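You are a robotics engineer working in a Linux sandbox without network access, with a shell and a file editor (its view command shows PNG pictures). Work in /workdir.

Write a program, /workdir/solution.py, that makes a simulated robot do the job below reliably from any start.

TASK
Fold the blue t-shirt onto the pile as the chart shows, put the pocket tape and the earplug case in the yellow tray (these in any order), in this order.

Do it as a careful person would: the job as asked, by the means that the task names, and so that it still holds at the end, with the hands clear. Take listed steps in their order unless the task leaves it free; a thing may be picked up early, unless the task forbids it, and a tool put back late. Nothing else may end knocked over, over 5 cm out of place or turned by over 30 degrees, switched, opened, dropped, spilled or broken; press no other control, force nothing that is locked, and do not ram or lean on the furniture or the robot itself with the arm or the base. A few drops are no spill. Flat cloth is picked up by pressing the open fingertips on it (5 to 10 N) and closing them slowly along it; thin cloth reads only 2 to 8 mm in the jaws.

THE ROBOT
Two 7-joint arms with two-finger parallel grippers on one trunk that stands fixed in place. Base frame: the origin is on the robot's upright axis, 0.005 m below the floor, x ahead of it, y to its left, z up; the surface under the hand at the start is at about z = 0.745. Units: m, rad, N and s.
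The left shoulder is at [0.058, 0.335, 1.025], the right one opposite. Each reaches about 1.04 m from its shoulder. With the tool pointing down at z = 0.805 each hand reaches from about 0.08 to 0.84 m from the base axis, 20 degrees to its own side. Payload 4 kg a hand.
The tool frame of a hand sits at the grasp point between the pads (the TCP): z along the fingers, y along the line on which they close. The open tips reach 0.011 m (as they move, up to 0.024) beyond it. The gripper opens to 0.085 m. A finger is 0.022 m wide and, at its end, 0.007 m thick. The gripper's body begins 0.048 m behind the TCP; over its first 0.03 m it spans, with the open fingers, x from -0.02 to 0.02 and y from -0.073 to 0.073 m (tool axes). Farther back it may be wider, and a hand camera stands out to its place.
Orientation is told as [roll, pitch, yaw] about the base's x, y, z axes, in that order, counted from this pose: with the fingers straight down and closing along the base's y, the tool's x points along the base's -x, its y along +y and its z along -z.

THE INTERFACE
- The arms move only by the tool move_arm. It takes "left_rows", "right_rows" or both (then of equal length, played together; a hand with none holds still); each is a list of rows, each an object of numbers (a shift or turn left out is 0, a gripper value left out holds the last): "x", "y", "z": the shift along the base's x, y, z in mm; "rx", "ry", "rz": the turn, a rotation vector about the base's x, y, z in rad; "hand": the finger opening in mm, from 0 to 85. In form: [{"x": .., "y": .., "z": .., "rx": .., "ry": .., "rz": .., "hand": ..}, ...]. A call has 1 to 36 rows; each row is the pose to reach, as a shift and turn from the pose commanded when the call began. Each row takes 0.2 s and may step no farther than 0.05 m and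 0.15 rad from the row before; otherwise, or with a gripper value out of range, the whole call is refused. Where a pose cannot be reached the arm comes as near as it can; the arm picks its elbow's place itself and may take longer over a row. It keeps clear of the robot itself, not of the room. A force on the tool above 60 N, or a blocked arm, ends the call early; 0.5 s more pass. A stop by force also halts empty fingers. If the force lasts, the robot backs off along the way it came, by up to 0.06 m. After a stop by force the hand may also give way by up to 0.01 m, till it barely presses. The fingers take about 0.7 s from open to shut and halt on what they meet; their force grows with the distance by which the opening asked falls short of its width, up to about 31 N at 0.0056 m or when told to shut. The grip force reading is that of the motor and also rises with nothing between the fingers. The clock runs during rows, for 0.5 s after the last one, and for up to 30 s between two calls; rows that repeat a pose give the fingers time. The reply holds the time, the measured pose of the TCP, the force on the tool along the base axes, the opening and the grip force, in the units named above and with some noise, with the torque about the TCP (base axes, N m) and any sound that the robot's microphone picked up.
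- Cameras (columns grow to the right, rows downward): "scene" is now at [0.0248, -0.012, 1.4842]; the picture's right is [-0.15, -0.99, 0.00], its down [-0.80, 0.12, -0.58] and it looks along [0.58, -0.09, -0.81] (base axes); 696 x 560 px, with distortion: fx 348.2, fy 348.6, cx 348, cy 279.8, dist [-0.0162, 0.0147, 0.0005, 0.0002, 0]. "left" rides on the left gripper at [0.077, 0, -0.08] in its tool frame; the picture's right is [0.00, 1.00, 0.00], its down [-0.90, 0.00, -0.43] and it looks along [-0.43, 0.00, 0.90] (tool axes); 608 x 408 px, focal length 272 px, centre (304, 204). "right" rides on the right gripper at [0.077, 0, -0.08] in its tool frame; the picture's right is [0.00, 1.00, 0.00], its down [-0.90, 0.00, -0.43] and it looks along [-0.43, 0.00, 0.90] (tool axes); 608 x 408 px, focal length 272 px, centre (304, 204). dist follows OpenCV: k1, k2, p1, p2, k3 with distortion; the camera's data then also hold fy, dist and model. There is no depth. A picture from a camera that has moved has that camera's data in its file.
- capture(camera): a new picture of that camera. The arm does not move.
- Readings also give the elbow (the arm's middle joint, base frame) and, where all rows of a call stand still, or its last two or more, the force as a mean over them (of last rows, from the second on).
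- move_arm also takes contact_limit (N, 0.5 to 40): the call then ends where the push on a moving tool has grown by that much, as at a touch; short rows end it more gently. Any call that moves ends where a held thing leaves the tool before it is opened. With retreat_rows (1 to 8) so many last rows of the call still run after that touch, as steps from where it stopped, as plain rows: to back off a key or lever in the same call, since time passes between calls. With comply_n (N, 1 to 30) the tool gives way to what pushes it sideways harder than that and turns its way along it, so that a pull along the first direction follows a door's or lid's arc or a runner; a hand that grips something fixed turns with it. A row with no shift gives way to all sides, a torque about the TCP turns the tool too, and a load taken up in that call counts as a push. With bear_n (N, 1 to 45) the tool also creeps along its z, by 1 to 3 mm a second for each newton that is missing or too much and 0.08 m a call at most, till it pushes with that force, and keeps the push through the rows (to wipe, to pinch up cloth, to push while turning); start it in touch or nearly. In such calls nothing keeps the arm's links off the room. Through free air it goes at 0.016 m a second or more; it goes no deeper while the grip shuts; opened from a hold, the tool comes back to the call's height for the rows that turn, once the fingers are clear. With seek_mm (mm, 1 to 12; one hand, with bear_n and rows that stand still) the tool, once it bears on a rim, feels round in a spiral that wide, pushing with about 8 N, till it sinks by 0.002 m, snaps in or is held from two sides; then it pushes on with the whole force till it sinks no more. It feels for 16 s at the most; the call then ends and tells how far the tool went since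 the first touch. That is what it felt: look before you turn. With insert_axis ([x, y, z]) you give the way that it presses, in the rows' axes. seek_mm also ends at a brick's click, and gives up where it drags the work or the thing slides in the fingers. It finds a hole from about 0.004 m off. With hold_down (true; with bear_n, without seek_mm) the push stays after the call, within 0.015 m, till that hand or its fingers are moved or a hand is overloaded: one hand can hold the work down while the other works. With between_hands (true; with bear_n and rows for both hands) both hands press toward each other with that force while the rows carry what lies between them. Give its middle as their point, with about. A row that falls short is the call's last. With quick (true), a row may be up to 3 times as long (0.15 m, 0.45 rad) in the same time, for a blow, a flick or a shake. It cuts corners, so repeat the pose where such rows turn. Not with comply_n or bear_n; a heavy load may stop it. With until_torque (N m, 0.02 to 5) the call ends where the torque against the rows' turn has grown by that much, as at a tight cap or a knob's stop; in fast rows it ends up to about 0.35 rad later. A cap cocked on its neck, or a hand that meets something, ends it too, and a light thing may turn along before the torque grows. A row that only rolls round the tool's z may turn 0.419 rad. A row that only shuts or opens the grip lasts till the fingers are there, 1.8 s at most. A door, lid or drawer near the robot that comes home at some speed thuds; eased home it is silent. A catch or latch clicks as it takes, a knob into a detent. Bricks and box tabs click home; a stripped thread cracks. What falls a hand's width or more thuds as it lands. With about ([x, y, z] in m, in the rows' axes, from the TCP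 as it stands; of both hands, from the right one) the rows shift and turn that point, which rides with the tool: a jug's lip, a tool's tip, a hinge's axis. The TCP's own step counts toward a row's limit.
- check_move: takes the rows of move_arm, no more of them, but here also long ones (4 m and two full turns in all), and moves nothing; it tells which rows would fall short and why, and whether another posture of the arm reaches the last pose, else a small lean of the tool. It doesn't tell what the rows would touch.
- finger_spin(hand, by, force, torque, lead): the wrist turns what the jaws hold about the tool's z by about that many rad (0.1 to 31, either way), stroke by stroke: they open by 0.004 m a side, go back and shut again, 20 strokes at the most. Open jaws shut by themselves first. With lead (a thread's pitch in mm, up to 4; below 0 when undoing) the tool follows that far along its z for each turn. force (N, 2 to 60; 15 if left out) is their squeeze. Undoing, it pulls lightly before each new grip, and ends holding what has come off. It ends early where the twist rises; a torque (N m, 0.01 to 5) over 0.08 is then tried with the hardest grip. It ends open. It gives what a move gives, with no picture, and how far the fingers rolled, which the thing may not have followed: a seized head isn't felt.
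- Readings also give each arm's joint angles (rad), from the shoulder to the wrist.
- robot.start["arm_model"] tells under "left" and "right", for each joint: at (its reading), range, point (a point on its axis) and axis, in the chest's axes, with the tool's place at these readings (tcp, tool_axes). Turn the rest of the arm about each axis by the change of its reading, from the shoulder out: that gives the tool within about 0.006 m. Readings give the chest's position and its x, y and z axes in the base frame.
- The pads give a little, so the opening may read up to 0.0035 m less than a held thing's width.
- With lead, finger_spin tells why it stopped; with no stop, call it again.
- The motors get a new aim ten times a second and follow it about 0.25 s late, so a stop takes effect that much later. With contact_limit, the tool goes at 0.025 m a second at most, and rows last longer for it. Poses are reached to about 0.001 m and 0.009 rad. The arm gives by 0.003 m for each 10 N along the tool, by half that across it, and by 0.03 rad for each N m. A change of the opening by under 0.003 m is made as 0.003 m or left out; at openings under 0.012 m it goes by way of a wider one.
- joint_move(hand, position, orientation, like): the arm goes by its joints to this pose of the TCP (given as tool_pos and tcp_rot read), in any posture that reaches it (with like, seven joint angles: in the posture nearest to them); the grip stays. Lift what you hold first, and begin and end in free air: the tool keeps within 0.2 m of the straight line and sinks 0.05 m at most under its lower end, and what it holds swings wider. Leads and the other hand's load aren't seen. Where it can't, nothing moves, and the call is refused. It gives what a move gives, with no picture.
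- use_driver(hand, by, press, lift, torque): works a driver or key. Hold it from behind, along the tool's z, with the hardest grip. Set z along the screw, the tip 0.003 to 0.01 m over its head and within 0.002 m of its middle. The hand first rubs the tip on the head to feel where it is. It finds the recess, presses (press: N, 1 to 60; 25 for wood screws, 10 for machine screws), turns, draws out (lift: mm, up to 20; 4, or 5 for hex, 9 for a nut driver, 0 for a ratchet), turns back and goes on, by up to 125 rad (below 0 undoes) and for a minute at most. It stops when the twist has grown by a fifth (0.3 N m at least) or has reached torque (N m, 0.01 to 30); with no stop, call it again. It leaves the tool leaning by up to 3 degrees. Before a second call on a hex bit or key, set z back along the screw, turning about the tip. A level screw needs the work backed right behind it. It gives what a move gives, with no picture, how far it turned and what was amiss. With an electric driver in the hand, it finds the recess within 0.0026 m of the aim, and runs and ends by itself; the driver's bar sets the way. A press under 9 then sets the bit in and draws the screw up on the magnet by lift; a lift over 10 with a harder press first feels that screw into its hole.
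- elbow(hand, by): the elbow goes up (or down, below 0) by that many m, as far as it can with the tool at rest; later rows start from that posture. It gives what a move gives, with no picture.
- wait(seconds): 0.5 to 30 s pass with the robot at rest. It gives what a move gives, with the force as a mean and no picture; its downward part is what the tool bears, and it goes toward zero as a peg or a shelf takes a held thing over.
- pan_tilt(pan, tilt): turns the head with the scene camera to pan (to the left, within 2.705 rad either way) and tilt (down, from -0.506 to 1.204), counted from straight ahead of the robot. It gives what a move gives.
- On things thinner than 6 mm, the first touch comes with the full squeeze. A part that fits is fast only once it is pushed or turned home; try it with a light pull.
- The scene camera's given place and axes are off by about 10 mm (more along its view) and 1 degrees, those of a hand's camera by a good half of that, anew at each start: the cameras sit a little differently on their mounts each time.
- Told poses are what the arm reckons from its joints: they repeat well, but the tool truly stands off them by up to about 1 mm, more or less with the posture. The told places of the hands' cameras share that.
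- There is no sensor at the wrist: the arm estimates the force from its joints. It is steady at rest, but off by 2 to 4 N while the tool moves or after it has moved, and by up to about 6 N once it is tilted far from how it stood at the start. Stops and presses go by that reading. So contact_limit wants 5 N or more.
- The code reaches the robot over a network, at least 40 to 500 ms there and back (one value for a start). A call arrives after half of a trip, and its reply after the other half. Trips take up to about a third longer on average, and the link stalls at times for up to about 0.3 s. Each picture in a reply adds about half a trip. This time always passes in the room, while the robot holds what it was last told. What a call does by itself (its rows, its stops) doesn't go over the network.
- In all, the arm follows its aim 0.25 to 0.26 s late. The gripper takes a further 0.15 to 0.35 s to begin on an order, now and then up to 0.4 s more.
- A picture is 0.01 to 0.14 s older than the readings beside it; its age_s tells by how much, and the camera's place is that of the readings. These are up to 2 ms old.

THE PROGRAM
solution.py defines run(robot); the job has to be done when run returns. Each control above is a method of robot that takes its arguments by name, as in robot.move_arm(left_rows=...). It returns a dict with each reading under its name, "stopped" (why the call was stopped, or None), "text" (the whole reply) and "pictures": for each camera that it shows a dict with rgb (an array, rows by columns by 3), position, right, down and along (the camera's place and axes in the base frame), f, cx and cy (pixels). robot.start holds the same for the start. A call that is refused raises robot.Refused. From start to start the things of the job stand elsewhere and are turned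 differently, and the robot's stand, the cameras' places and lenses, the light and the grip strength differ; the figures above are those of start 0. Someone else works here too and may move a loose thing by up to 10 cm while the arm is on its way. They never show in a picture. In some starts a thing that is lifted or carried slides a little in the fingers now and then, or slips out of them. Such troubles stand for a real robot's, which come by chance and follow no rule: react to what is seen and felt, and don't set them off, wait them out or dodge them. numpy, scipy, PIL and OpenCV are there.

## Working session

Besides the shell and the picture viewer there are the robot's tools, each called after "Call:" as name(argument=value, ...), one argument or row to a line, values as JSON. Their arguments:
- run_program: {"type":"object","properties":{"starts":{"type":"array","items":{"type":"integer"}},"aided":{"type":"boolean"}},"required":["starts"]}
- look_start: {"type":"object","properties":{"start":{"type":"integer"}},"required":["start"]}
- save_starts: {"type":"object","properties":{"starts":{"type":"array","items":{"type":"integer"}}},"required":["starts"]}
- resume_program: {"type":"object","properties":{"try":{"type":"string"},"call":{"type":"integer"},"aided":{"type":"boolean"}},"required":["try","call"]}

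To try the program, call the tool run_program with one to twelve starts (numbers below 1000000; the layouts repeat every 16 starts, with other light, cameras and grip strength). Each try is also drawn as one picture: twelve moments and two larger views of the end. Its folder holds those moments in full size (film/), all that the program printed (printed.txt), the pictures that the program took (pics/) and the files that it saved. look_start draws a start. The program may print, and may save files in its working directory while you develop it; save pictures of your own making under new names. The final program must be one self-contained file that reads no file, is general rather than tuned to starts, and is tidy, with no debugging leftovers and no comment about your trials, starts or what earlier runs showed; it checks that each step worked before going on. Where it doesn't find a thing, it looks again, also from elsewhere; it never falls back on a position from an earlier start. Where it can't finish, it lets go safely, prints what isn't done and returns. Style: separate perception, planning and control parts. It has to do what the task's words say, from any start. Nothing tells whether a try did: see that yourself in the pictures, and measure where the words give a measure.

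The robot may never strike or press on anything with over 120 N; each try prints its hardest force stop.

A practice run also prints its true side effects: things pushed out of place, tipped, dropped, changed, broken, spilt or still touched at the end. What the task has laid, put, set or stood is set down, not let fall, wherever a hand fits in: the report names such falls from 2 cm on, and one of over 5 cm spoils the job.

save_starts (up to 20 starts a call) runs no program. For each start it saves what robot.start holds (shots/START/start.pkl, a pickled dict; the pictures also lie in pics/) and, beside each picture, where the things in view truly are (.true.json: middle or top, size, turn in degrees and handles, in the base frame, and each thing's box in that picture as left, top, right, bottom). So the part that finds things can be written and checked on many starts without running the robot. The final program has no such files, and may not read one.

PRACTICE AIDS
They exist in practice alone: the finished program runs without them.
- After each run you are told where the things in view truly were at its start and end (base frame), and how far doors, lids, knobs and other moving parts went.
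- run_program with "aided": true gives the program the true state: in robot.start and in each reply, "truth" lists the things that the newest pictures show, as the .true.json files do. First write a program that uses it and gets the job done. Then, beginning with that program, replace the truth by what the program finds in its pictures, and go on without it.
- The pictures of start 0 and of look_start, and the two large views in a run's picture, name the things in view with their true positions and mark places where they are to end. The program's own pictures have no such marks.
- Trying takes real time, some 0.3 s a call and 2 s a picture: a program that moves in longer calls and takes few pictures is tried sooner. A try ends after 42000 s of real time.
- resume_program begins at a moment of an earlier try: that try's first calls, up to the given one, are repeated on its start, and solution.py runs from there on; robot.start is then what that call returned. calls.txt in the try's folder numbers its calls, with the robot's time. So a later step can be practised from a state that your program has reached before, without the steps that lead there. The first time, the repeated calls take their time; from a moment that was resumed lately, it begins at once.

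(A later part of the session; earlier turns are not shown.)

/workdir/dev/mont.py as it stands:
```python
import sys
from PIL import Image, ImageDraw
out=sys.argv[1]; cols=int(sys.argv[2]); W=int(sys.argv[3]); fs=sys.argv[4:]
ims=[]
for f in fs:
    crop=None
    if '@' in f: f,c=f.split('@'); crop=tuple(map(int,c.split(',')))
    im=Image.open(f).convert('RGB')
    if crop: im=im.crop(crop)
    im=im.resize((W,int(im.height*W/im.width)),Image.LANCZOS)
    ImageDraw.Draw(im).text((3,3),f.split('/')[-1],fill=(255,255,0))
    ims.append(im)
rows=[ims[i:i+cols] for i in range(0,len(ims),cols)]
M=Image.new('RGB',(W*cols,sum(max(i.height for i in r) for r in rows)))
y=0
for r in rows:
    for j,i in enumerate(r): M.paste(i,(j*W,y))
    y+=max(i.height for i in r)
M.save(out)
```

View /tmp/a.png

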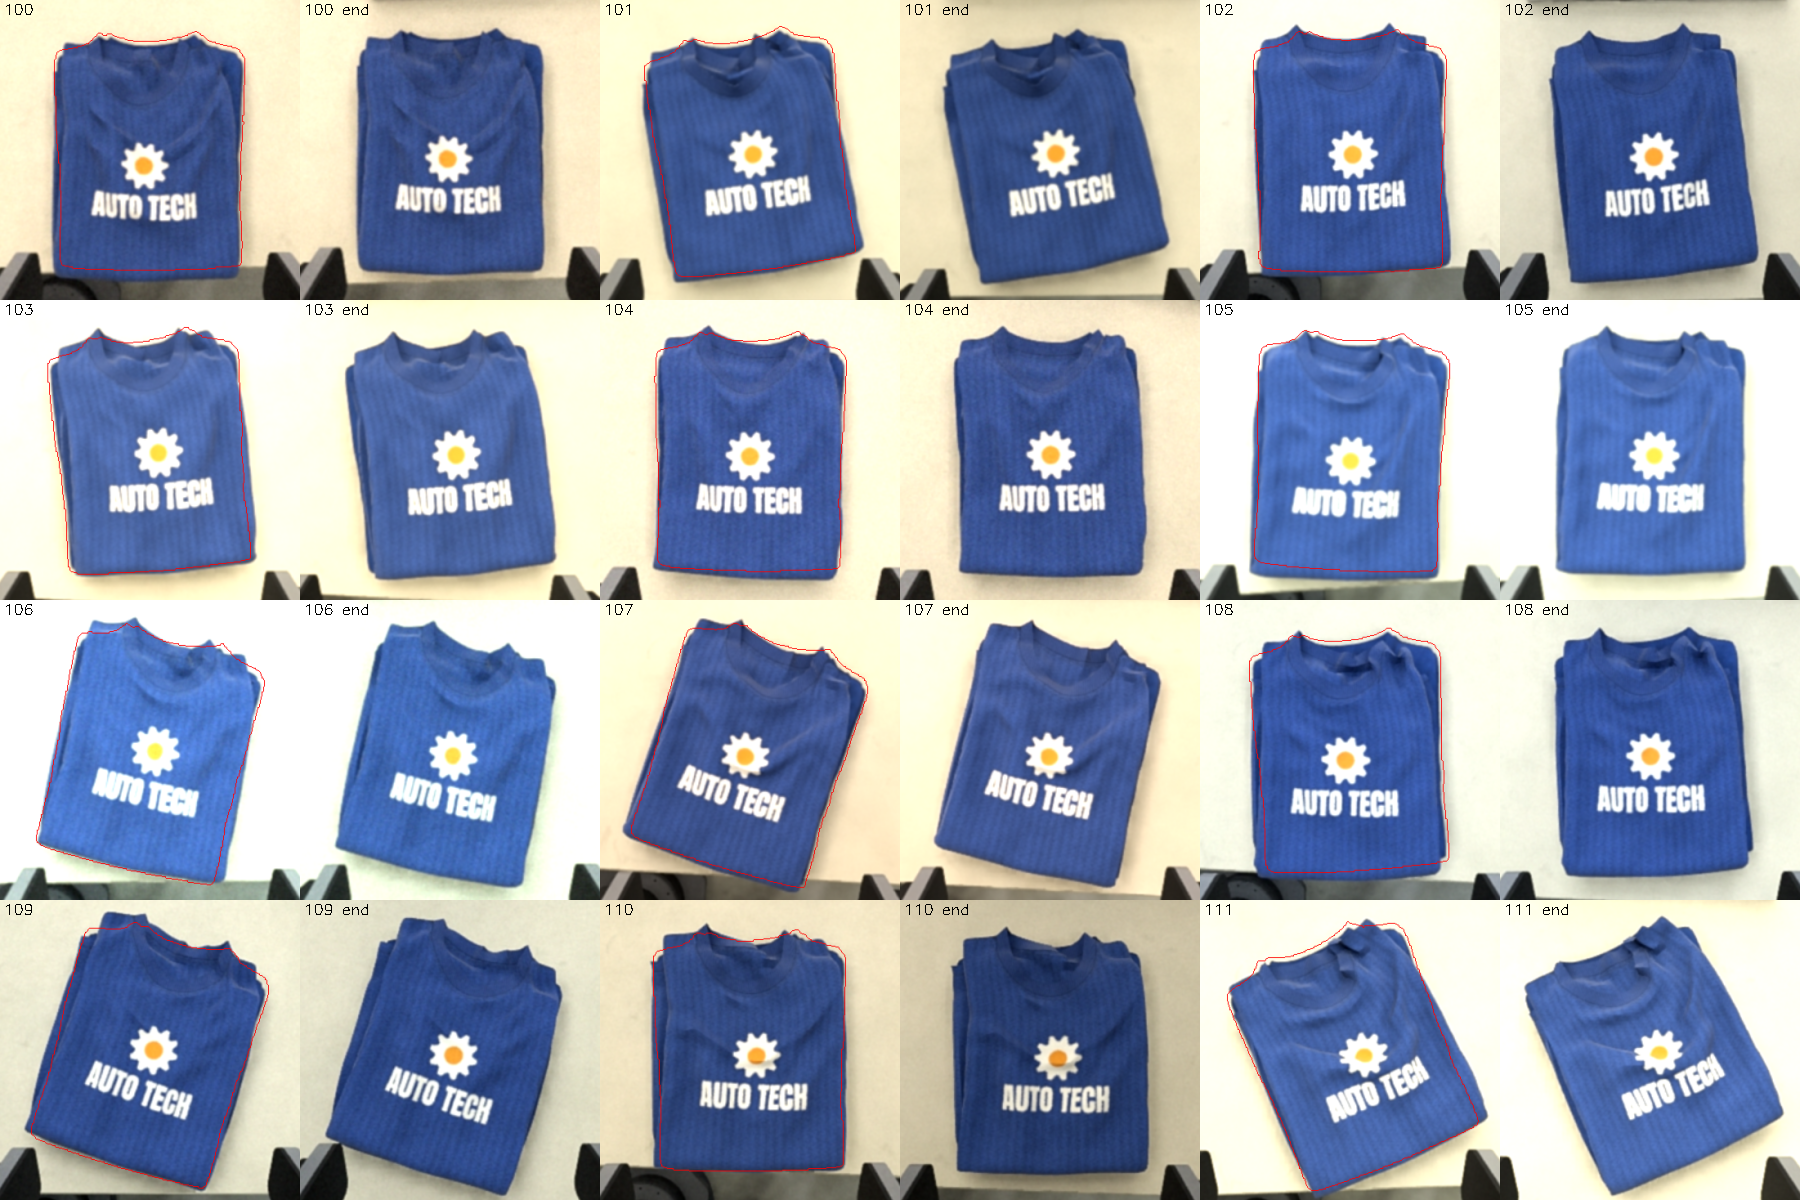

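```bash
cd /workdir && ls; ls -d */057* 2>/dev/null; for d in $(ls -d */057*); do echo == $d; cat $d/printed.txt; done; cat dev/final.py
```

```text
dev
old
pics
runs
shots
solution.py
src
start0
runs/057_start100
runs/057_start101
runs/057_start102
runs/057_start103
runs/057_start104
runs/057_start105
runs/057_start106
runs/057_start107
runs/057_start108
runs/057_start109
runs/057_start110
runs/057_start111
== runs/057_start100
== runs/057_start101
== runs/057_start102
== runs/057_start103
== runs/057_start104
== runs/057_start105
== runs/057_start106
== runs/057_start107
== runs/057_start108
== runs/057_start109
== runs/057_start110
== runs/057_start111
"""final.py RUN: bare pile before the turn-over, the stack after it, the stack back home (from the program's own pictures)"""
exec(open('/workdir/dev/lib.py').read())
def pic(f):
    p=json.load(open(f[:-4]+'.json')); p['rgb']=np.array(Image.open(f).convert('RGB')); return p
ims=[]
for d in sorted(glob.glob(f'/workdir/runs/{sys.argv[1]}*'),key=lambda d:int(d.split('start')[-1])):
    mount=find_mount(pic(d+'/pics/000_right.png'))
    fs=[f for f in sorted(glob.glob(d+'/pics/*_right.png'))[1:]]
    P=[pic(f) for f in fs]; top=P[-1]['position'][2]-0.5
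    P=[p for p in P if abs(p['position'][2]-0.5-top)<0.006]
    near=[i for i,p in enumerate(P) if p['position'][1]>-0.55]
    times=[int(f.split('/')[-1][:3]) for f in fs if abs(pic(f)['position'][2]-0.5-top)<0.006]
    top+=0.038
    k=max(near[:-1],key=lambda i:times[i+1]-times[i])
    def G(p,plies):
        v=View(p,mount); mid=vec(*p['position'][:2])+vec(0.05,0)
        o=min([o for o in find_outlines([v],is_blue,top+(plies-2)*PLY,mid,0.35,0.0015) if area(o)>0.02],key=lambda o:distance_to(o,mid))
        g=Garment(o,vec(1,0)); return v,g,find_print(v,g,top+1.5*plies*PLY)
    _,home,_=G(P[near[0]-1],0); _,pile,pp=G(P[k],0); v,st,sp=G(P[k+1],4); ve,en,_=G(P[-1],4)
    sides=np.column_stack([pile.up,-pile.up,pile.right,-pile.right])
    grow=(np.percentile(st.outline@sides,97,axis=0)-np.percentile(pile.outline@sides,97,axis=0))*1e3
    print(d.split('/')[-1],'pile %.3f %.3f stack %.3f %.3f end %.3f %.3f'%(pile.length,pile.width,st.length,st.width,en.length,en.width),'grow',np.round(grow).astype(int),'print',np.round((sp-pp)@sides[:,[0,2]]*1e3).astype(int),'home %.0f mm %.0f deg'%(np.linalg.norm(en.middle()-home.middle())*1e3,np.degrees(wrap(bearing(en.up)-bearing(home.up)))),open(d+'/printed.txt').read().strip())
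    for w,g,L in ((v,pile,[(pile.outline,(255,0,0))]),(ve,en,[])):
        w.rgb=np.clip((w.rgb-15)*1.6,0,255); im=topview(w,top+0.012,g.middle(),0.22,0.0012,L)
        im=cv2.resize(im,(300,300),interpolation=cv2.INTER_AREA); cv2.putText(im,d.split('start')[-1]+('' if L else ' end'),(3,14),0,0.5,(0,0,0)); ims.append(im)
save(ims,6)
```

```bash
cd /workdir && ls runs/057_start111 runs/057_start111/film runs/057_start111/pics | head -150; cat src/f_job.py
```

```text
runs/057_start111:
calls.txt
film
film.png
pics
printed.txt
solution.py

runs/057_start111/film:
00_0s.png
01_23s.png
02_52s.png
03_80s.png
04_103s.png
05_133s.png
06_170s.png
07_223s.png
08_283s.png
09_358s.png
10_453s.png
11_557s.png

runs/057_start111/pics:
000_left.json
000_left.png
000_right.json
000_right.png
000_scene.json
000_scene.png
005_scene.json
005_scene.png
007_right.json
007_right.png
017_left.json
017_left.png
018_right.json
018_right.png
020_left.json
020_left.png
021_right.json
021_right.png
024_right.json
024_right.png
031_right.json
031_right.png
035_left.json
035_left.png
037_left.json
037_left.png
040_left.json
040_left.png
042_left.json
042_left.png
052_left.json
052_left.png
055_left.json
055_left.png
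058_left.json
058_left.png
069_left.json
069_left.png
072_left.json
072_left.png
075_left.json
075_left.png
086_left.json
086_left.png
089_left.json
089_left.png
090_right.json
090_right.png
102_right.json
102_right.png
115_left.json
115_left.png
116_right.json
116_right.png
118_left.json
118_left.png
119_right.json
119_right.png
128_left.json
128_left.png
129_right.json
129_right.png
131_left.json
131_left.png
132_right.json
132_right.png
137_left.json
137_left.png
138_right.json
138_right.png
151_left.json
151_left.png
152_right.json
152_right.png
160_left.json
160_left.png
161_right.json
161_right.png
167_left.json
167_left.png
168_right.json
168_right.png
179_left.json
179_left.png
180_right.json
180_right.png
185_left.json
185_left.png
186_right.json
186_right.png
190_right.json
190_right.png
200_right.json
200_right.png
210_left.json
210_left.png
211_right.json
211_right.png
233_right.json
233_right.png
236_right.json
236_right.png
243_right.json
243_right.png
249_right.json
249_right.png
256_right.json
256_right.png
259_left.json
259_left.png
261_left.json
261_left.png
263_left.json
263_left.png
272_left.json
272_left.png
274_left.json
274_left.png
276_left.json
276_left.png
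278_left.json
278_left.png
281_left.json
281_left.png
283_left.json
283_left.png
286_left.json

# ======================================================================================
# The job: each step looks, plans, acts and checks
# ======================================================================================

class TrayWork:
    """Handles the tray and the two small things, with the left hand."""

    def __init__(self, arms, scene):
        self.arms, self.scene, self.reach = arms, scene, arms.reach["left"]
        self.tray_home = None

    def make_room(self):
        """Sets the tray and the small things behind the lane in which the shirt is folded."""
        scene, table = self.scene, self.scene.table
        behind = scene.lane()[1] + 0.065
        self.slide_tray(table.point(behind + 0.15, 0.085), [hull(scene.shirt.outline)])
        for thing in sorted((TAPE, CASE), key=lambda t: -table.from_front(scene.boxes[t].middle)):
            self.park(thing, behind)

    def park(self, thing, from_front):
        scene, table = self.scene, self.scene.table
        for _ in range(5):
            closing = self.pick_up(thing)
            spot = parking_place(scene.boxes[thing], closing, table, from_front, scene.footprints(thing))
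            self.put_down(thing, spot.middle, table.away, 0.0)
            if np.linalg.norm(scene.locate(thing).middle - spot.middle) < 0.015:
                return
        raise Unfinished(f"the {thing.name} could not be set aside")

    def fill_tray(self):
        """Brings the tray back to its place and lays the two things in it, one at each end."""
        scene = self.scene
        self.arms.rest("right")
        if self.tray_home is not None:
            scene.locate(TAPE)
            scene.locate(CASE)
            self.slide_tray(self.tray_home)
        for _ in range(8):
            tray = scene.locate(TRAY)
            thing = next((t for t in (TAPE, CASE) if not lies_in_tray(scene.locate(t), tray)), None)
            if thing is None:
                return
            along = tray.along * np.sign(tray.along @ scene.table.away)
            self.pick_up(thing)
            self.put_down(thing, tray.middle + along * (0.034 if thing == CASE else -0.034), left_of(along), TRAY_FLOOR)
        raise Unfinished(f"the {thing.name} does not come to lie in the tray")

    def pick_up(self, thing):
        """Grips a thing where it lies; gives the line along which the fingers closed."""
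        arms, scene = self.arms, self.scene
        for _ in range(5):
            box = scene.locate(thing)
            closing = choose_closing(box, scene.footprints(thing))
            size = np.ptp(box.corners() @ closing)
            grip = Pose(at_height(box.middle, scene.ground + 0.005 - tip_shortening(size)),
                        self.reach.heading_along(box.middle, left_of(closing)), min(OPEN, size + 0.02))
            arms.travel({"left": grip.moved(up=0.05, opening=OPEN)})
            close = find_thing(arms.view("left"), thing, scene.ground, box.middle, 0.1, tolerance=0.6)
            if not close or np.linalg.norm(close.middle - box.middle) > 0.008:
                continue
            grip = grip.moved(closing * ((close.middle - box.middle) @ closing))
            if arms.follow({"left": [grip.moved(up=0.04), grip]}, step=0.005, contact_limit=8):
                arms.set_opening("left", size - 0.012)
                if arms.width("left") > size - 0.009:
                    return closing
                arms.set_opening("left", grip.opening)
        raise Unfinished(f"the {thing.name} could not be gripped")

    def put_down(self, thing, place, closing, floor):
        """Carries the held thing low to a place and sets it down; if that is blocked, back where it was."""
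        arms = self.arms
        start, opening = arms.pose["left"], arms.width("left") + 0.014
        end = replace(start, tip=at_height(place, start.tip[2] + floor),
                      heading=self.reach.heading_along(place, left_of(closing)))
        carried = start.tip[2] + TRAY.height + 0.009
        for goal in (end, start):
            path = [replace(pose, tip=at_height(pose.tip, carried)) for pose in (arms.pose["left"], goal)]
            if not arms.follow({"left": path}, step=0.03):
                break
            arms.touch_down("left", goal.moved(up=-0.002))
            if arms.tip("left")[2] < goal.tip[2] + 0.014:
                break
        arms.set_opening("left", opening)
        self.scene.boxes[thing] = replace(self.scene.boxes[thing], middle=arms.tip("left")[:2])

    def slide_tray(self, target, cloth=()):
        """Slides the tray by its wall to a place, round the other things."""
        arms, scene = self.arms, self.scene
        for _ in range(6):
            tray = scene.locate(TRAY)
            if np.linalg.norm(tray.middle - target) < 0.012:
                return
            route = sliding_route(tray, target, scene.table, [*scene.footprints(TRAY), *cloth])
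            grip = tray_grip(self.reach, tray, route, scene.ground)
            arms.travel({"left": grip.moved(up=0.03)})
            if not arms.follow({"left": [grip]}, step=0.005, contact_limit=8):
                continue
            arms.set_opening("left", 0.0)
            if TRAY_WALL / 3 < arms.width("left") < TRAY_WALL * 2:
                if self.tray_home is None:
                    self.tray_home = tray.middle
                held = arms.pose["left"]
                path = [held.moved(place - tray.middle, 0.002) for place in [tray.middle] + route]
                arms.follow({"left": path + [held.moved(target - tray.middle)]}, step=0.02)
                scene.boxes[TRAY] = replace(tray, middle=tray.middle + (arms.tip("left") - held.tip)[:2])
            arms.set_opening("left", grip.opening)
        raise Unfinished("the tray could not be moved")


class ShirtWork:
    """Folds the shirt as the chart shows and turns it over onto the pile, with both hands."""

    def __init__(self, arms, scene):
        self.arms, self.scene = arms, scene
        self.pile_home = None

    def fold_near_side(self):
        """The near side goes in; on the way the shirt is drawn toward the robot, into the lane."""
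        scene, flat = self.scene, self.scene.shirt
        remaining = flat.sides[1] - (flat.neck() + flat.sides.mean()) / 2 + scene.pile.width / 2 - SAG

        def prepare():
            shirt = scene.shirt
            ends = np.array([shirt.point(along, shirt.sides[1] - remaining) for along in (shirt.bottom, shirt.top)])
            return scene.table.from_front(ends).min() - scene.lane()[0]
        self.fold(NEAR_FOLD, remaining, prepare)

    def fold_far_side(self):
        def prepare():
            self.slide_shirt(margin=0.135, leftmost=0.29, plies=1)
            return 0.0
        self.fold(FAR_FOLD, self.scene.pile.width + 0.004, prepare)

    def fold_hem_up(self):
        """The shirt goes left for the left hand to reach its hem, then right for the right one to reach its collar."""
        scene, strip = self.scene, self.scene.shirt

        def prepare():
            self.slide_shirt(margin=0.003, leftmost=0.39, plies=2)
            return way_into_reach(self.arms.reach["right"], scene.shirt)
        self.fold(HEM_FOLD, strip.top - (strip.bottom + strip.shoulders() - HEM_SETBACK) / 2, prepare)

    def fold(self, fold, remaining, prepare):
        """Folds an edge in till so much of the shirt remains; a corner left behind is fetched again.

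        `prepare` brings the edge within reach and tells how far to draw the shirt by it."""
        scene, edge = self.scene, fold.edge
        for _ in range(5):
            hands = hands_needed(scene.shirt, edge, remaining)
            if not hands:
                if abs(scene.shirt.edge(*edge.outward) - crease_of(scene.shirt, edge, remaining)) > 0.04:
                    break
                return
            draw = max(0.0, prepare()) if len(hands) == 2 else 0.0
            shirt = scene.shirt
            normal, crease = shirt.point(*edge.outward), crease_of(shirt, edge, remaining) + draw
            self.carry_over(fold, hands, normal, crease, normal * draw)
            middle = shirt.middle() + normal * (crease - remaining / 2 - shirt.middle() @ normal)
            scene.measure_shirt(middle, 2 * edge.plies)
        raise Unfinished(f"the {edge.name} could not be folded")

    def carry_over(self, fold, hands, normal, crease, draw):
        """One try at taking an edge, drawing the shirt by it and laying it beyond the crease."""
        arms = self.arms
        bites, starts = self.pinch(fold.edge, hands)
        if not bites:
            return
        heights = {h: self.scene.ground + fold.landing_plies[h] * PLY for h in hands}
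        paths = {h: fold_path(arms.reach[h], starts[h].moved(draw), normal, crease, heights[h] + PLY, fold)
                 for h in hands}
        if not self.lift(bites, starts, {h: paths[h][fold.drawn_at] for h in hands}, draw):
            return
        paths = {h: path[fold.drawn_at + 1:] for h, path in paths.items()}
        if fold.edge is HEM:
            arms.move({h: path[:-3] for h, path in paths.items()}, step=0.04)
            shifts = self.aim_hem({h: mirrored(bites[h].corner + draw, normal) + 2 * crease * normal for h in hands})
            paths = {h: [pose.moved(shifts[h]) for pose in path[-4:]] for h, path in paths.items()}
        arms.move(paths, step=0.04)
        self.release(bites, {h: mirrored(bites[h].outward, normal) for h in hands}, heights)

    def aim_hem(self, planned):
        """Looks at the shoulders past the carried hem; tells how far each of its corners has to shift."""
        shirt, wanted = self.scene.shirt, dict(planned)
        for hand, corner in planned.items():
            expected = corner + shirt.up * HEM_SETBACK
            outline = self.scene.close_outline(hand, corner, 2)
            shoulder = corner_near(outline, expected, shirt.point(0.7, HEM.corners[hand][1]), 0.05)
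            if shoulder is not None:
                wanted[hand] = corner + shoulder - expected
        return landing_corrections(planned, wanted, shirt.up)

    def pinch(self, edge, hands):
        """Takes the corners of an edge; gives the bites and the poses in which they shut, or nothing."""
        arms, scene = self.arms, self.scene
        wanted = {h: choose_bite(arms.reach[h], scene.shirt, edge, h, scene.ground) for h in hands}
        above = {h: wanted[h].open_pose(arms.reach[h], scene.ground).moved(up=0.06, opening=OPEN) for h in hands}
        if edge.crossed_arms and len(hands) == 2:
            arms.travel({"right": above["right"]}, WIDE_SWIVEL)
            arms.travel({"left": above["left"]})
        else:
            arms.travel(above)
        held, starts, missed = {}, {}, []
        for depth in edge.depths:
            if missed:
                self.lay_back({h: held.pop(h) for h in missed}, starts)
                arms.move({h: [above[h]] for h in missed})
            bites = {h: scene.refit(h, replace(wanted[h], depth=depth)) for h in hands if h not in held}
            poses = {h: bite and bite.open_pose(arms.reach[h], scene.ground) for h, bite in bites.items()}
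            if not all(poses.values()):
                break
            starts.update(self.scoop(bites, poses))
            held.update(bites)
            missed = [h for h, bite in bites.items() if not bite.fills(arms.width(h))]
            if not missed:
                return held, starts
        if held:
            self.lay_back(held, starts)
        return None, None

    def scoop(self, bites, poses):
        """Presses the open fingertips down, shuts them along the table and lifts a little."""
        arms = self.arms
        arms.move({h: [pose.moved(up=up) for up in (0.04, 0.02, 0.01, 0.0)] for h, pose in poses.items()})
        arms.press(bites, 7)
        arms.move({h: bite.closing_path(arms.pose[h]) for h, bite in bites.items()}, bear_n=7)
        shut = {hand: arms.pose[hand] for hand in bites}
        arms.squeeze(bites)
        arms.follow({h: [pose.moved(up=0.015)] for h, pose in shut.items()}, step=0.008)
        arms.squeeze(bites)
        return shut

    def lift(self, bites, starts, goals, draw):
        """Raises the gripped edge and draws the shirt along; if a corner slips, lays it back and tells so."""
        arms = self.arms
        arrived = arms.follow({h: [goal.moved(-draw), goal] for h, goal in goals.items()}, step=0.035)
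        if arrived and all(bite.fills(arms.width(h) * 1.4) for h, bite in bites.items()):
            return True
        hand = next(iter(bites))
        share = np.clip((arms.tip(hand) - starts[hand].tip)[:2] @ draw / (draw @ draw + 1e-9), 0, 1)
        self.lay_back(bites, {h: start.moved(draw * share) for h, start in starts.items()})
        return False

    def lay_back(self, bites, starts):
        self.arms.move({h: [starts[h].moved(up=bite.plies * PLY)] for h, bite in bites.items()}, step=0.02)
        self.release(bites, {h: bite.outward for h, bite in bites.items()},
                     {h: self.scene.ground + STROKE_HEIGHT[bite.plies] for h, bite in bites.items()})

    def release(self, bites, directions, heights):
        arms = self.arms
        arms.open_hands({h: RELEASE_OPENING[bite.plies] for h, bite in bites.items()})
        arms.move({h: smoothing_path(arms.reach[h], arms.pose[h], directions[h], bite, heights[h])
                   for h, bite in bites.items()}, step=0.02)

    def slide_shirt(self, margin, leftmost, plies):
        """Draws the shirt left by its collar till that is at y = `leftmost`, or `margin` from the table's end."""
        scene, table = self.scene, self.scene.table
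        for tolerance in (0.015, 0.02, 0.03, 0.04):
            shirt = scene.shirt
            distance = min(table.from_left(shirt.collar()) - margin, leftmost - shirt.collar()[1])
            if distance < tolerance:
                return
            spot = shirt.point(shirt.top - 0.045, (shirt.neck() + centroid(shirt.outline) @ shirt.right) / 2)
            self.arms.drag("left", spot, scene.ground + PLY, table.left * distance, 0.06, force=6)
            scene.measure_shirt(shirt.middle() + table.left * distance, plies)
        raise Unfinished("the shirt does not slide")

    def bring_shoulders_into_reach(self):
        """Draws the folded shirt to the right by its crease, if the right hand could only take it at a slant."""
        arms, scene, shirt = self.arms, self.scene, self.scene.shirt
        distance = way_into_reach(arms.reach["right"], shirt)
        if distance > 0.03:
            shift = -scene.table.left * distance
            arms.drag("right", shirt.bottom_middle() + shirt.up * 0.06, scene.ground + 4 * PLY, shift, OPEN, force=6)
            scene.measure_shirt(shirt.middle() + shift, 4)

    def draw_pile_near(self):
        """Slides the pile next to the folded shirt, where both hands reach it."""
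        scene, table = self.scene, self.scene.table
        self.bring_shoulders_into_reach()
        self.arms.rest("left")
        self.pile_home = pile = scene.measure_pile(scene.pile.middle())
        beside, front = table.from_left(scene.shirt.outline).max() + 0.045, max(0.01, scene.lane()[0] - 0.025)
        for tolerance in (0.025, 0.025, 0.035, 0.05):
            shift = table.left * (table.from_left(pile.outline).min() - beside)
            shift -= table.away * (table.from_front(pile.outline).min() - front)
            if np.linalg.norm(shift) < tolerance:
                return
            self.arms.drag("right", pile.middle() + unit(shift) * 0.07, scene.pile_top + 0.002, shift, OPEN, force=8)
            pile = scene.measure_pile(pile.middle() + shift)
        raise Unfinished("the pile does not slide")

    def turn_onto_pile(self):
        """Lifts the shirt by its shoulders, lays it print up on the pile and strokes the shoulders flat."""
        arms, scene, pile = self.arms, self.scene, self.scene.pile
        outward = {"left": unit(pile.point(1, -0.12)), "right": unit(pile.point(1, 0.12))}
        landing = crease_landing(scene.shirt, pile)
        for _ in range(5):
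            bites, starts = self.pinch(SHOULDERS, HANDS)
            if bites:
                paths = {h: turn_over_path(starts[h], scene.shirt, landing, pile.up, scene.pile_top) for h in HANDS}
                if self.lift(bites, starts, {h: paths[h][0] for h in HANDS}, np.zeros(2)):
                    arms.move({h: paths[h][1:] for h in HANDS}, step=0.035)
                    self.release(bites, outward, dict.fromkeys(HANDS, scene.pile_top + 7 * PLY))
                    self.pat_flat()
                    return self.check_stack()
            scene.measure_shirt(scene.shirt.middle(), 4)
            self.bring_shoulders_into_reach()
        raise Unfinished("the folded shirt could not be lifted")

    def pat_flat(self):
        start, *pats = patting_path(self.arms.reach["right"], self.scene.pile, self.scene.pile_top)
        self.arms.rest("left")
        self.arms.travel({"right": start})
        self.arms.follow({"right": pats}, step=0.012)

    def check_stack(self):
        """The shirt has to add next to nothing to the pile's outline and to show its print where the pile did."""
        scene = self.scene
        pile, pile_print = scene.pile, scene.pile_print
        if overhang(scene.measure_pile(pile.middle(), 4), pile) > 0.025:
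            raise Unfinished("the shirt does not lie square on the pile")
        if pile_print is not None:
            if scene.pile_print is None or np.linalg.norm(scene.pile_print - pile_print) > 0.035:
                raise Unfinished("the shirt does not show its print as the pile does")

    def push_pile_back(self):
        """Pushes the pile to where it stood, stretch by stretch, looking at it after each."""
        arms, scene, home = self.arms, self.scene, self.pile_home
        if home is None:
            return
        arms.rest("left")
        middle = scene.pile.middle()
        for tolerance in (0.02,) * 5 + (0.03, 0.04, 0.04):
            pile = scene.measure_pile(middle, 4)
            if np.linalg.norm(home.middle() - pile.middle()) < tolerance and pile.up @ home.up > np.cos(0.4):
                return
            (start, *push), pushed = plan_push(arms.reach["right"], pile, home, scene.ground)
            arms.travel({"right": start.moved(up=0.08)})
            if arms.follow({"right": [start]}, step=0.005, contact_limit=8):
                arms.follow({"right": push}, step=0.018)
                middle = pushed
        raise Unfinished("the pile is not back in its place")


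def attempt(aim, steps, arms, scene):
    """Runs steps in turn; if one fails, sets down what is held and says what is not done."""
    try:
        for step in steps:
            step()
        return True
    except (Unfinished, arms.robot.Refused) as trouble:
        print(f"Not done: {aim}: {trouble}.")
        arms.let_go(scene.ground)
        return False


def run(robot):
    arms = Arms(robot)
    scene = Scene(arms)
    tray, shirt = TrayWork(arms, scene), ShirtWork(arms, scene)
    folding = [tray.make_room, shirt.fold_near_side, shirt.fold_far_side, shirt.fold_hem_up,
               shirt.draw_pile_near, shirt.turn_onto_pile]
    if attempt("folding the shirt and filling the tray", [scene.survey], arms, scene):
        attempt("folding the shirt onto the pile", folding, arms, scene)
        attempt("putting the pile back", [shirt.push_pile_back], arms, scene)
        attempt("putting the tape and the case in the tray", [tray.fill_tray], arms, scene)
    attempt("taking the hands clear", [lambda: arms.rest(*HANDS)], arms, scene)
```

View /workdir/runs/057_start111/film.png

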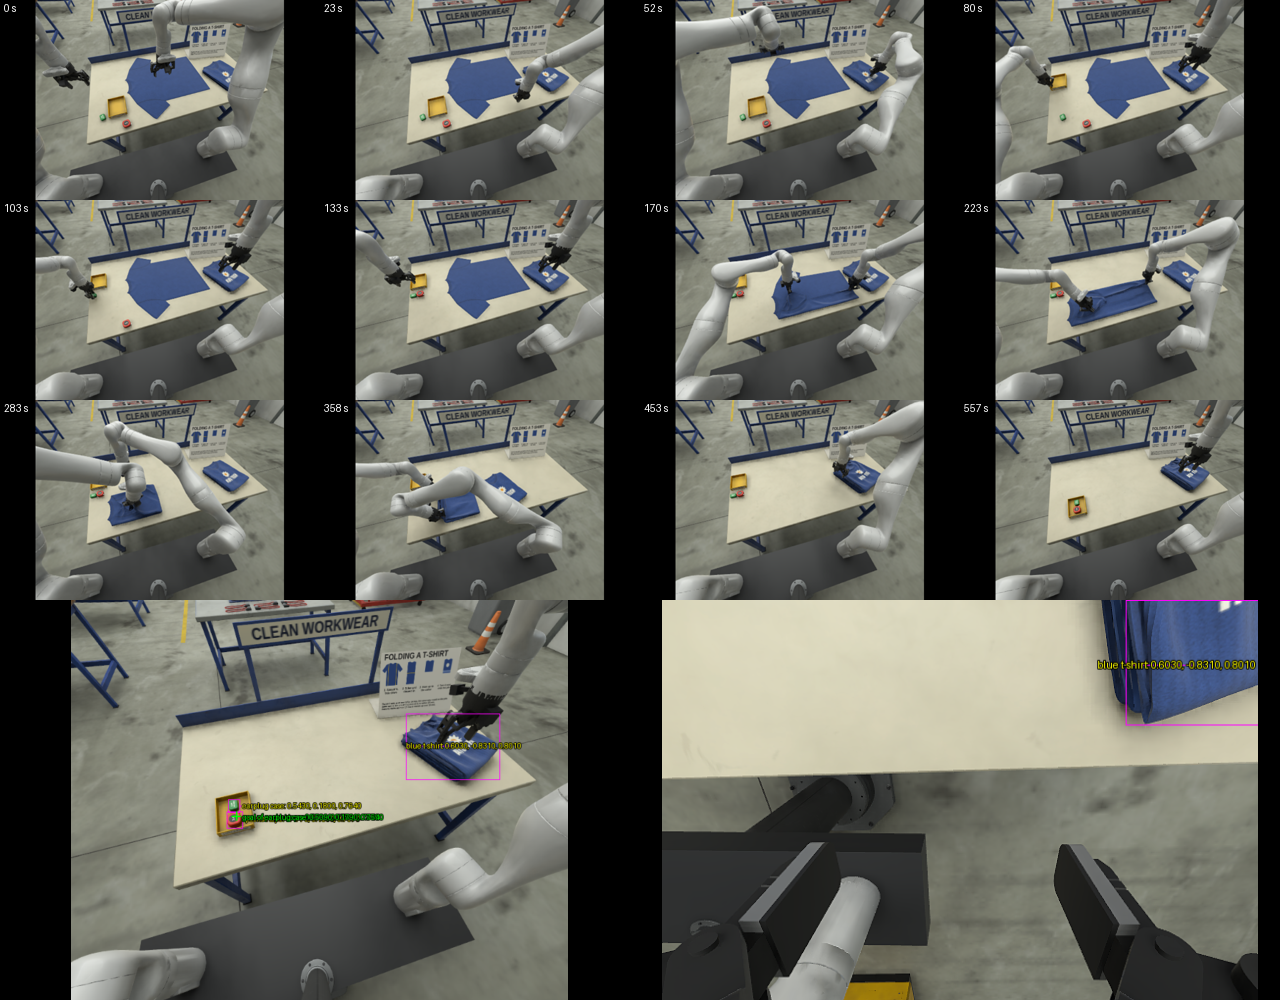

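View /tmp/b.png

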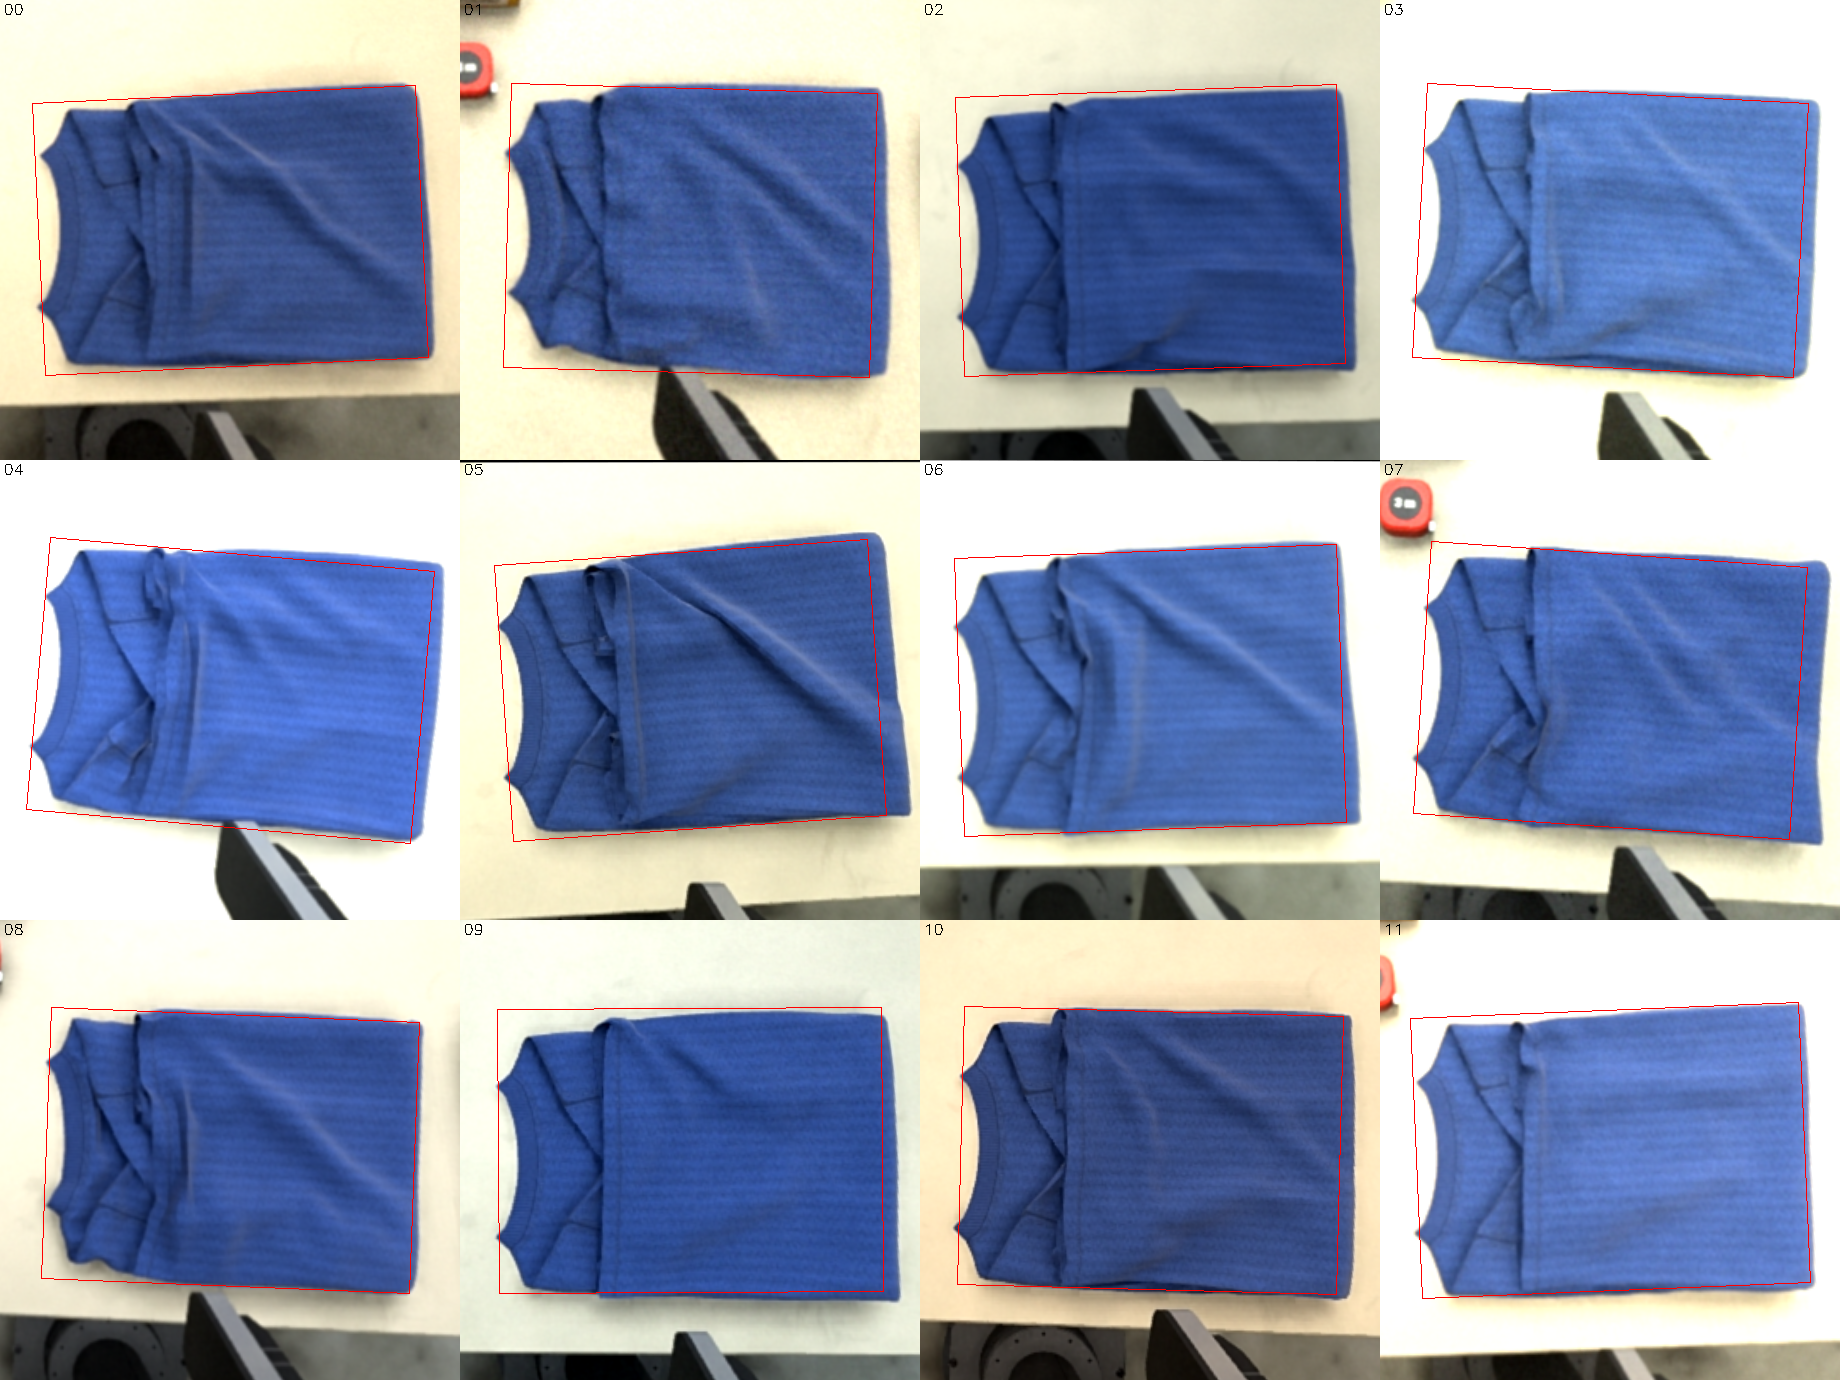

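```bash
cd /workdir && python3 dev/mont.py /tmp/a.png 3 608 runs/057_start111/pics/{200_right,210_left,211_right,233_right,236_right,256_right}.png; sed -n 190,240p runs/057_start111/calls.txt | cut -c1-200; cat src/d_*.py
```

```text
190 398.6 s move_arm
191 406.4 s move_arm
192 414.2 s move_arm
193 416.4 s move_arm
194 416.5 s capture
195 417.6 s move_arm
196 418.6 s move_arm
197 418.7 s capture
198 422.2 s move_arm
199 423.2 s move_arm
200 427.1 s move_arm
201 430.7 s move_arm
202 434.1 s move_arm
203 434.2 s capture
204 437.1 s move_arm
205 438.1 s move_arm
206 442.1 s move_arm
207 445.7 s move_arm
208 449.2 s move_arm
209 449.3 s capture
210 452.2 s move_arm
211 453.4 s move_arm
212 457.2 s move_arm
213 459.6 s move_arm
214 462.9 s move_arm
215 463.0 s capture
216 465.7 s move_arm
217 468.2 s move_arm
218 468.4 s capture
219 469.7 s move_arm
220 469.8 s capture
221 472.2 s move_arm
222 472.3 s capture
223 475.1 s move_arm
224 476.3 s move_arm
225 478.3 s move_arm
226 479.3 s move_arm
227 484.9 s move_arm
228 485.9 s move_arm
229 488.2 s move_arm
230 488.3 s capture
231 489.4 s move_arm
232 489.5 s capture
233 492.1 s move_arm
234 492.3 s capture
235 493.4 s move_arm
236 493.5 s capture
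237 497.7 s move_arm
238 498.9 s move_arm
239 499.0 s capture
240 502.7 s move_arm
# ======================================================================================
# Control: moving the hands, touching and looking
# ======================================================================================

POINTING_DOWN = np.diag([-1.0, 1.0, -1.0])
ROWS_PER_CALL = 36
SWIVEL, WIDE_SWIVEL = 0.6, 1.4
CLEAR_HEIGHT = NOMINAL_GROUND + 0.105


class Arms:
    """Drives the robot through poses and keeps its latest readings."""

    def __init__(self, robot):
        self.robot = robot
        self.reading = start = robot.start
        self.reach = {h: Reach(start["arm_model"][h], vec(*start["chest position"])) for h in HANDS}
        self.mount = {h: find_mount(start["pictures"][h]) for h in HANDS}
        self.pose = {h: Pose(self.tip(h), bearing(self.frame(h)[1][:, 0])) for h in HANDS}

    def frame(self, hand):
        axes = Rotation.from_euler("xyz", self.reading[hand + "_tcp_rot"]).as_matrix() @ POINTING_DOWN
        return vec(*self.reading[hand + "_tool_pos"]), axes

    def tip(self, hand):
        tcp, axes = self.frame(hand)
        return tcp + axes[:, 2] * TIP_BEYOND_TCP

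    def width(self, hand):
        return self.reading[hand + "_width"]

    def view(self, camera):
        return View(self.robot.capture(camera=camera)["pictures"][camera], self.mount.get(camera))

    def turn_head(self, pan):
        self.reading = self.robot.pan_tilt(pan=pan, tilt=0.95)

    def swing_to(self, hand, pose, swivel=SWIVEL):
        """Goes by the joints to a pose in free air; tells whether there was a way."""
        reach = self.reach[hand]
        tcp, axes = reach.tool_frame(pose)
        angles = Rotation.from_matrix(axes @ POINTING_DOWN).as_euler("xyz")
        try:
            self.reading = self.robot.joint_move(hand=hand, position=tcp.tolist(), orientation=angles.tolist(),
                                                 like=reach.posture(pose, swivel).tolist())
        except self.robot.Refused:
            return False
        self.pose[hand] = replace(pose, tip=self.tip(hand), opening=self.pose[hand].opening)
        return not self.reading["stopped"]

    def posture_error(self, hand, swivel):
        wanted = self.reach[hand].posture(self.pose[hand], swivel)
        return np.abs(wanted - self.reading[hand + "_joint angles"]).max()

    def play(self, rows, **options):
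        """Runs rows of poses till a call stops or falls short; gives the rows that are left."""
        while rows:
            part, hands = rows[:ROWS_PER_CALL], list(rows[0])
            shifts = {hand + "_rows": [self.row(hand, poses[hand]) for poses in part] for hand in hands}
            self.reading = self.robot.move_arm(**shifts, **options)
            misses = [max(np.linalg.norm(poses[h].tip - self.tip(h)) for h in hands) for poses in part]
            arrived = not self.reading["stopped"] and misses[-1] < (0.03 if "bear_n" in options else 0.012)
            reached = len(part) - 1 - (0 if arrived else int(np.argmin(misses[::-1])))
            self.pose.update({hand: replace(part[reached][hand], tip=self.tip(hand)) for hand in hands})
            if not arrived:
                return rows[reached:]
            rows = rows[ROWS_PER_CALL:]
        return []

    def follow(self, paths, step=0.045, **options):
        """Moves hands together through their poses; tells whether they got to the end."""
        return not self.play(self.subdivided(paths, step), **options)

    def move(self, paths, step=0.045, **options):
        """Moves hands to the end of their paths, even if one loses what it holds on the way."""
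        rows = self.subdivided(paths, step)
        for _ in range(3):
            rows = self.play(rows, **options)
            if not rows:
                return
            if "left the tool" not in (self.reading["stopped"] or ""):
                break
        raise Unfinished(f"a move fell short ({self.reading['stopped'] or 'out of reach'})")

    def subdivided(self, paths, step):
        """The paths cut into rows that neither step nor turn too far."""
        rows, last = [], {hand: self.pose[hand] for hand in paths}
        for goals in zip(*paths.values()):
            goals = {hand: self.unwound(hand, last[hand], goal) for hand, goal in zip(paths, goals)}
            count = 1
            while True:
                part = [{h: last[h].blend(goals[h], k / count) for h in paths} for k in range(count + 1)]
                stride = max(self.stride(h, [poses[h] for poses in part], step) for h in paths)
                if stride <= 1:
                    break
                count = max(count + 1, int(count * stride))
            rows, last = rows + part[1:], goals
        return rows

    def unwound(self, hand, last, goal):
        """The goal with its heading counted on from the last one, not passing the wrist's stop."""
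        swing = wrap(goal.heading - last.heading)
        if abs(swing) > 1.2:
            before, after = (self.reach[hand].bearing_of(pose.tip) for pose in (last, goal))
            swing = after + wrap(goal.heading - after) - before - wrap(last.heading - before)
        return replace(goal, heading=last.heading + swing)

    def stride(self, hand, poses, step):
        frames = [self.reach[hand].tool_frame(pose) for pose in poses]
        return max(max(np.linalg.norm(b[0] - a[0]) / step, np.linalg.norm(turn_between(a[1], b[1])) / 0.125)
                   for a, b in zip(frames, frames[1:]))

    def row(self, hand, pose):
        (tcp, axes), (goal, goal_axes) = self.frame(hand), self.reach[hand].tool_frame(pose)
        values = [*(goal - tcp) * 1000, *turn_between(axes, goal_axes), pose.opening * 1000]
        return dict(zip(("x", "y", "z", "rx", "ry", "rz", "hand"), map(float, values)))

    def travel(self, goals, swivel=SWIVEL):
        """Takes empty hands to their goals, over all that is on the table and with the elbows outward."""
        def raised(pose):
            return pose.moved(up=max(0.0, CLEAR_HEIGHT - pose.tip[2]))
        arrived = self.follow({h: [raised(self.pose[h]), raised(goal)] for h, goal in goals.items()})
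        astray = [h for h in goals if not arrived or self.posture_error(h, swivel) > 0.6]
        for _ in range(2):
            astray = [h for h in astray if not self.swing_to(h, raised(goals[h]), swivel)]
        for hand in astray:
            if not arrived or self.posture_error(hand, swivel) > 1.5:
                self.start_afresh(hand, raised(goals[hand]), swivel)
        if not arrived or any(goal.tip[2] < CLEAR_HEIGHT for goal in goals.values()):
            self.move({hand: [raised(goal), goal] for hand, goal in goals.items()})

    def start_afresh(self, hand, goal, swivel):
        """Unwinds a twisted arm at its rest pose and comes from there."""
        rest = self.reach[hand].rest_pose()
        self.follow({hand: [rest]})
        self.swing_to(hand, rest)
        self.follow({hand: [goal]})
        self.swing_to(hand, goal, swivel)

    def rest(self, *hands):
        self.travel({hand: self.reach[hand].rest_pose() for hand in hands})

    def touch_down(self, hand, goal):
        """Goes gently down to a pose; gives the height of a touch on the way, once it is felt twice."""
        touched = np.inf
        while not self.follow({hand: [goal]}, step=0.004, contact_limit=6):
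            if touched - self.tip(hand)[2] < 0.003:
                return touched
            touched = self.tip(hand)[2]
        return None

    def feel_surface(self, hand, spot, expected):
        """The height of the surface at a spot, felt with the shut fingertips."""
        start = Pose(at_height(spot, expected + 0.04), 0.0, 0.0)
        self.travel({hand: start})
        height = self.touch_down(hand, start.moved(up=-0.085))
        if height is None:
            raise Unfinished("there is no surface where one was seen")
        return height

    def press(self, hands, force):
        """Bears down with the fingertips till what is under them gives no more."""
        for _ in range(4):
            before = {hand: self.pose[hand] for hand in hands}
            self.move({hand: [pose] * 3 for hand, pose in before.items()}, bear_n=force)
            if all(pose.tip[2] - self.tip(hand)[2] < 0.0035 for hand, pose in before.items()):
                return

    def drag(self, hand, spot, height, shift, opening, force):
        """Slides cloth along by pressing two fingertips on it."""
        reach = self.reach[hand]
        pose = Pose(at_height(spot, height), reach.heading_along(spot, shift), opening)
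        self.travel({hand: reach.resting(pose, height + 0.002)})
        self.press([hand], force)
        self.move({hand: [self.pose[hand].moved(shift)]}, step=0.018, bear_n=force)

    def squeeze(self, hands):
        """Shuts the fingers anew till they grip hard: on soft cloth they may halt early."""
        for eased in (0.0035, 0.0065, 0.0035):
            weak = [hand for hand in hands if self.reading[hand + "_grip_force"] < 15]
            if weak:
                self.follow({h: [replace(self.pose[h], opening=gap) for gap in (eased, 0.0)] for h in weak})

    def set_opening(self, hand, opening):
        self.follow({hand: [replace(self.pose[hand], opening=opening)] * 2})

    def open_hands(self, openings):
        """Opens the fingers and waits till they are there."""
        for _ in range(3):
            self.follow({hand: [replace(self.pose[hand], opening=gap)] * 2 for hand, gap in openings.items()})
            if all(self.width(hand) > gap - 0.004 for hand, gap in openings.items()):
                return
        raise Unfinished("the fingers do not open")

    def let_go(self, ground):
        """Lowers what the hands hold till it rests, and opens them."""
        hands = [h for h in HANDS if self.reading[h + "_grip_force"] > 3 and self.width(h) > LEAST_GRIP[1]]
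        if hands:
            lowered = {h: [self.reach[h].resting(self.pose[h], ground + 0.005)] for h in hands}
            self.follow(lowered, step=0.01, contact_limit=6)
        for hand in hands:
            self.set_opening(hand, min(OPEN, self.width(hand) + 0.025))
```

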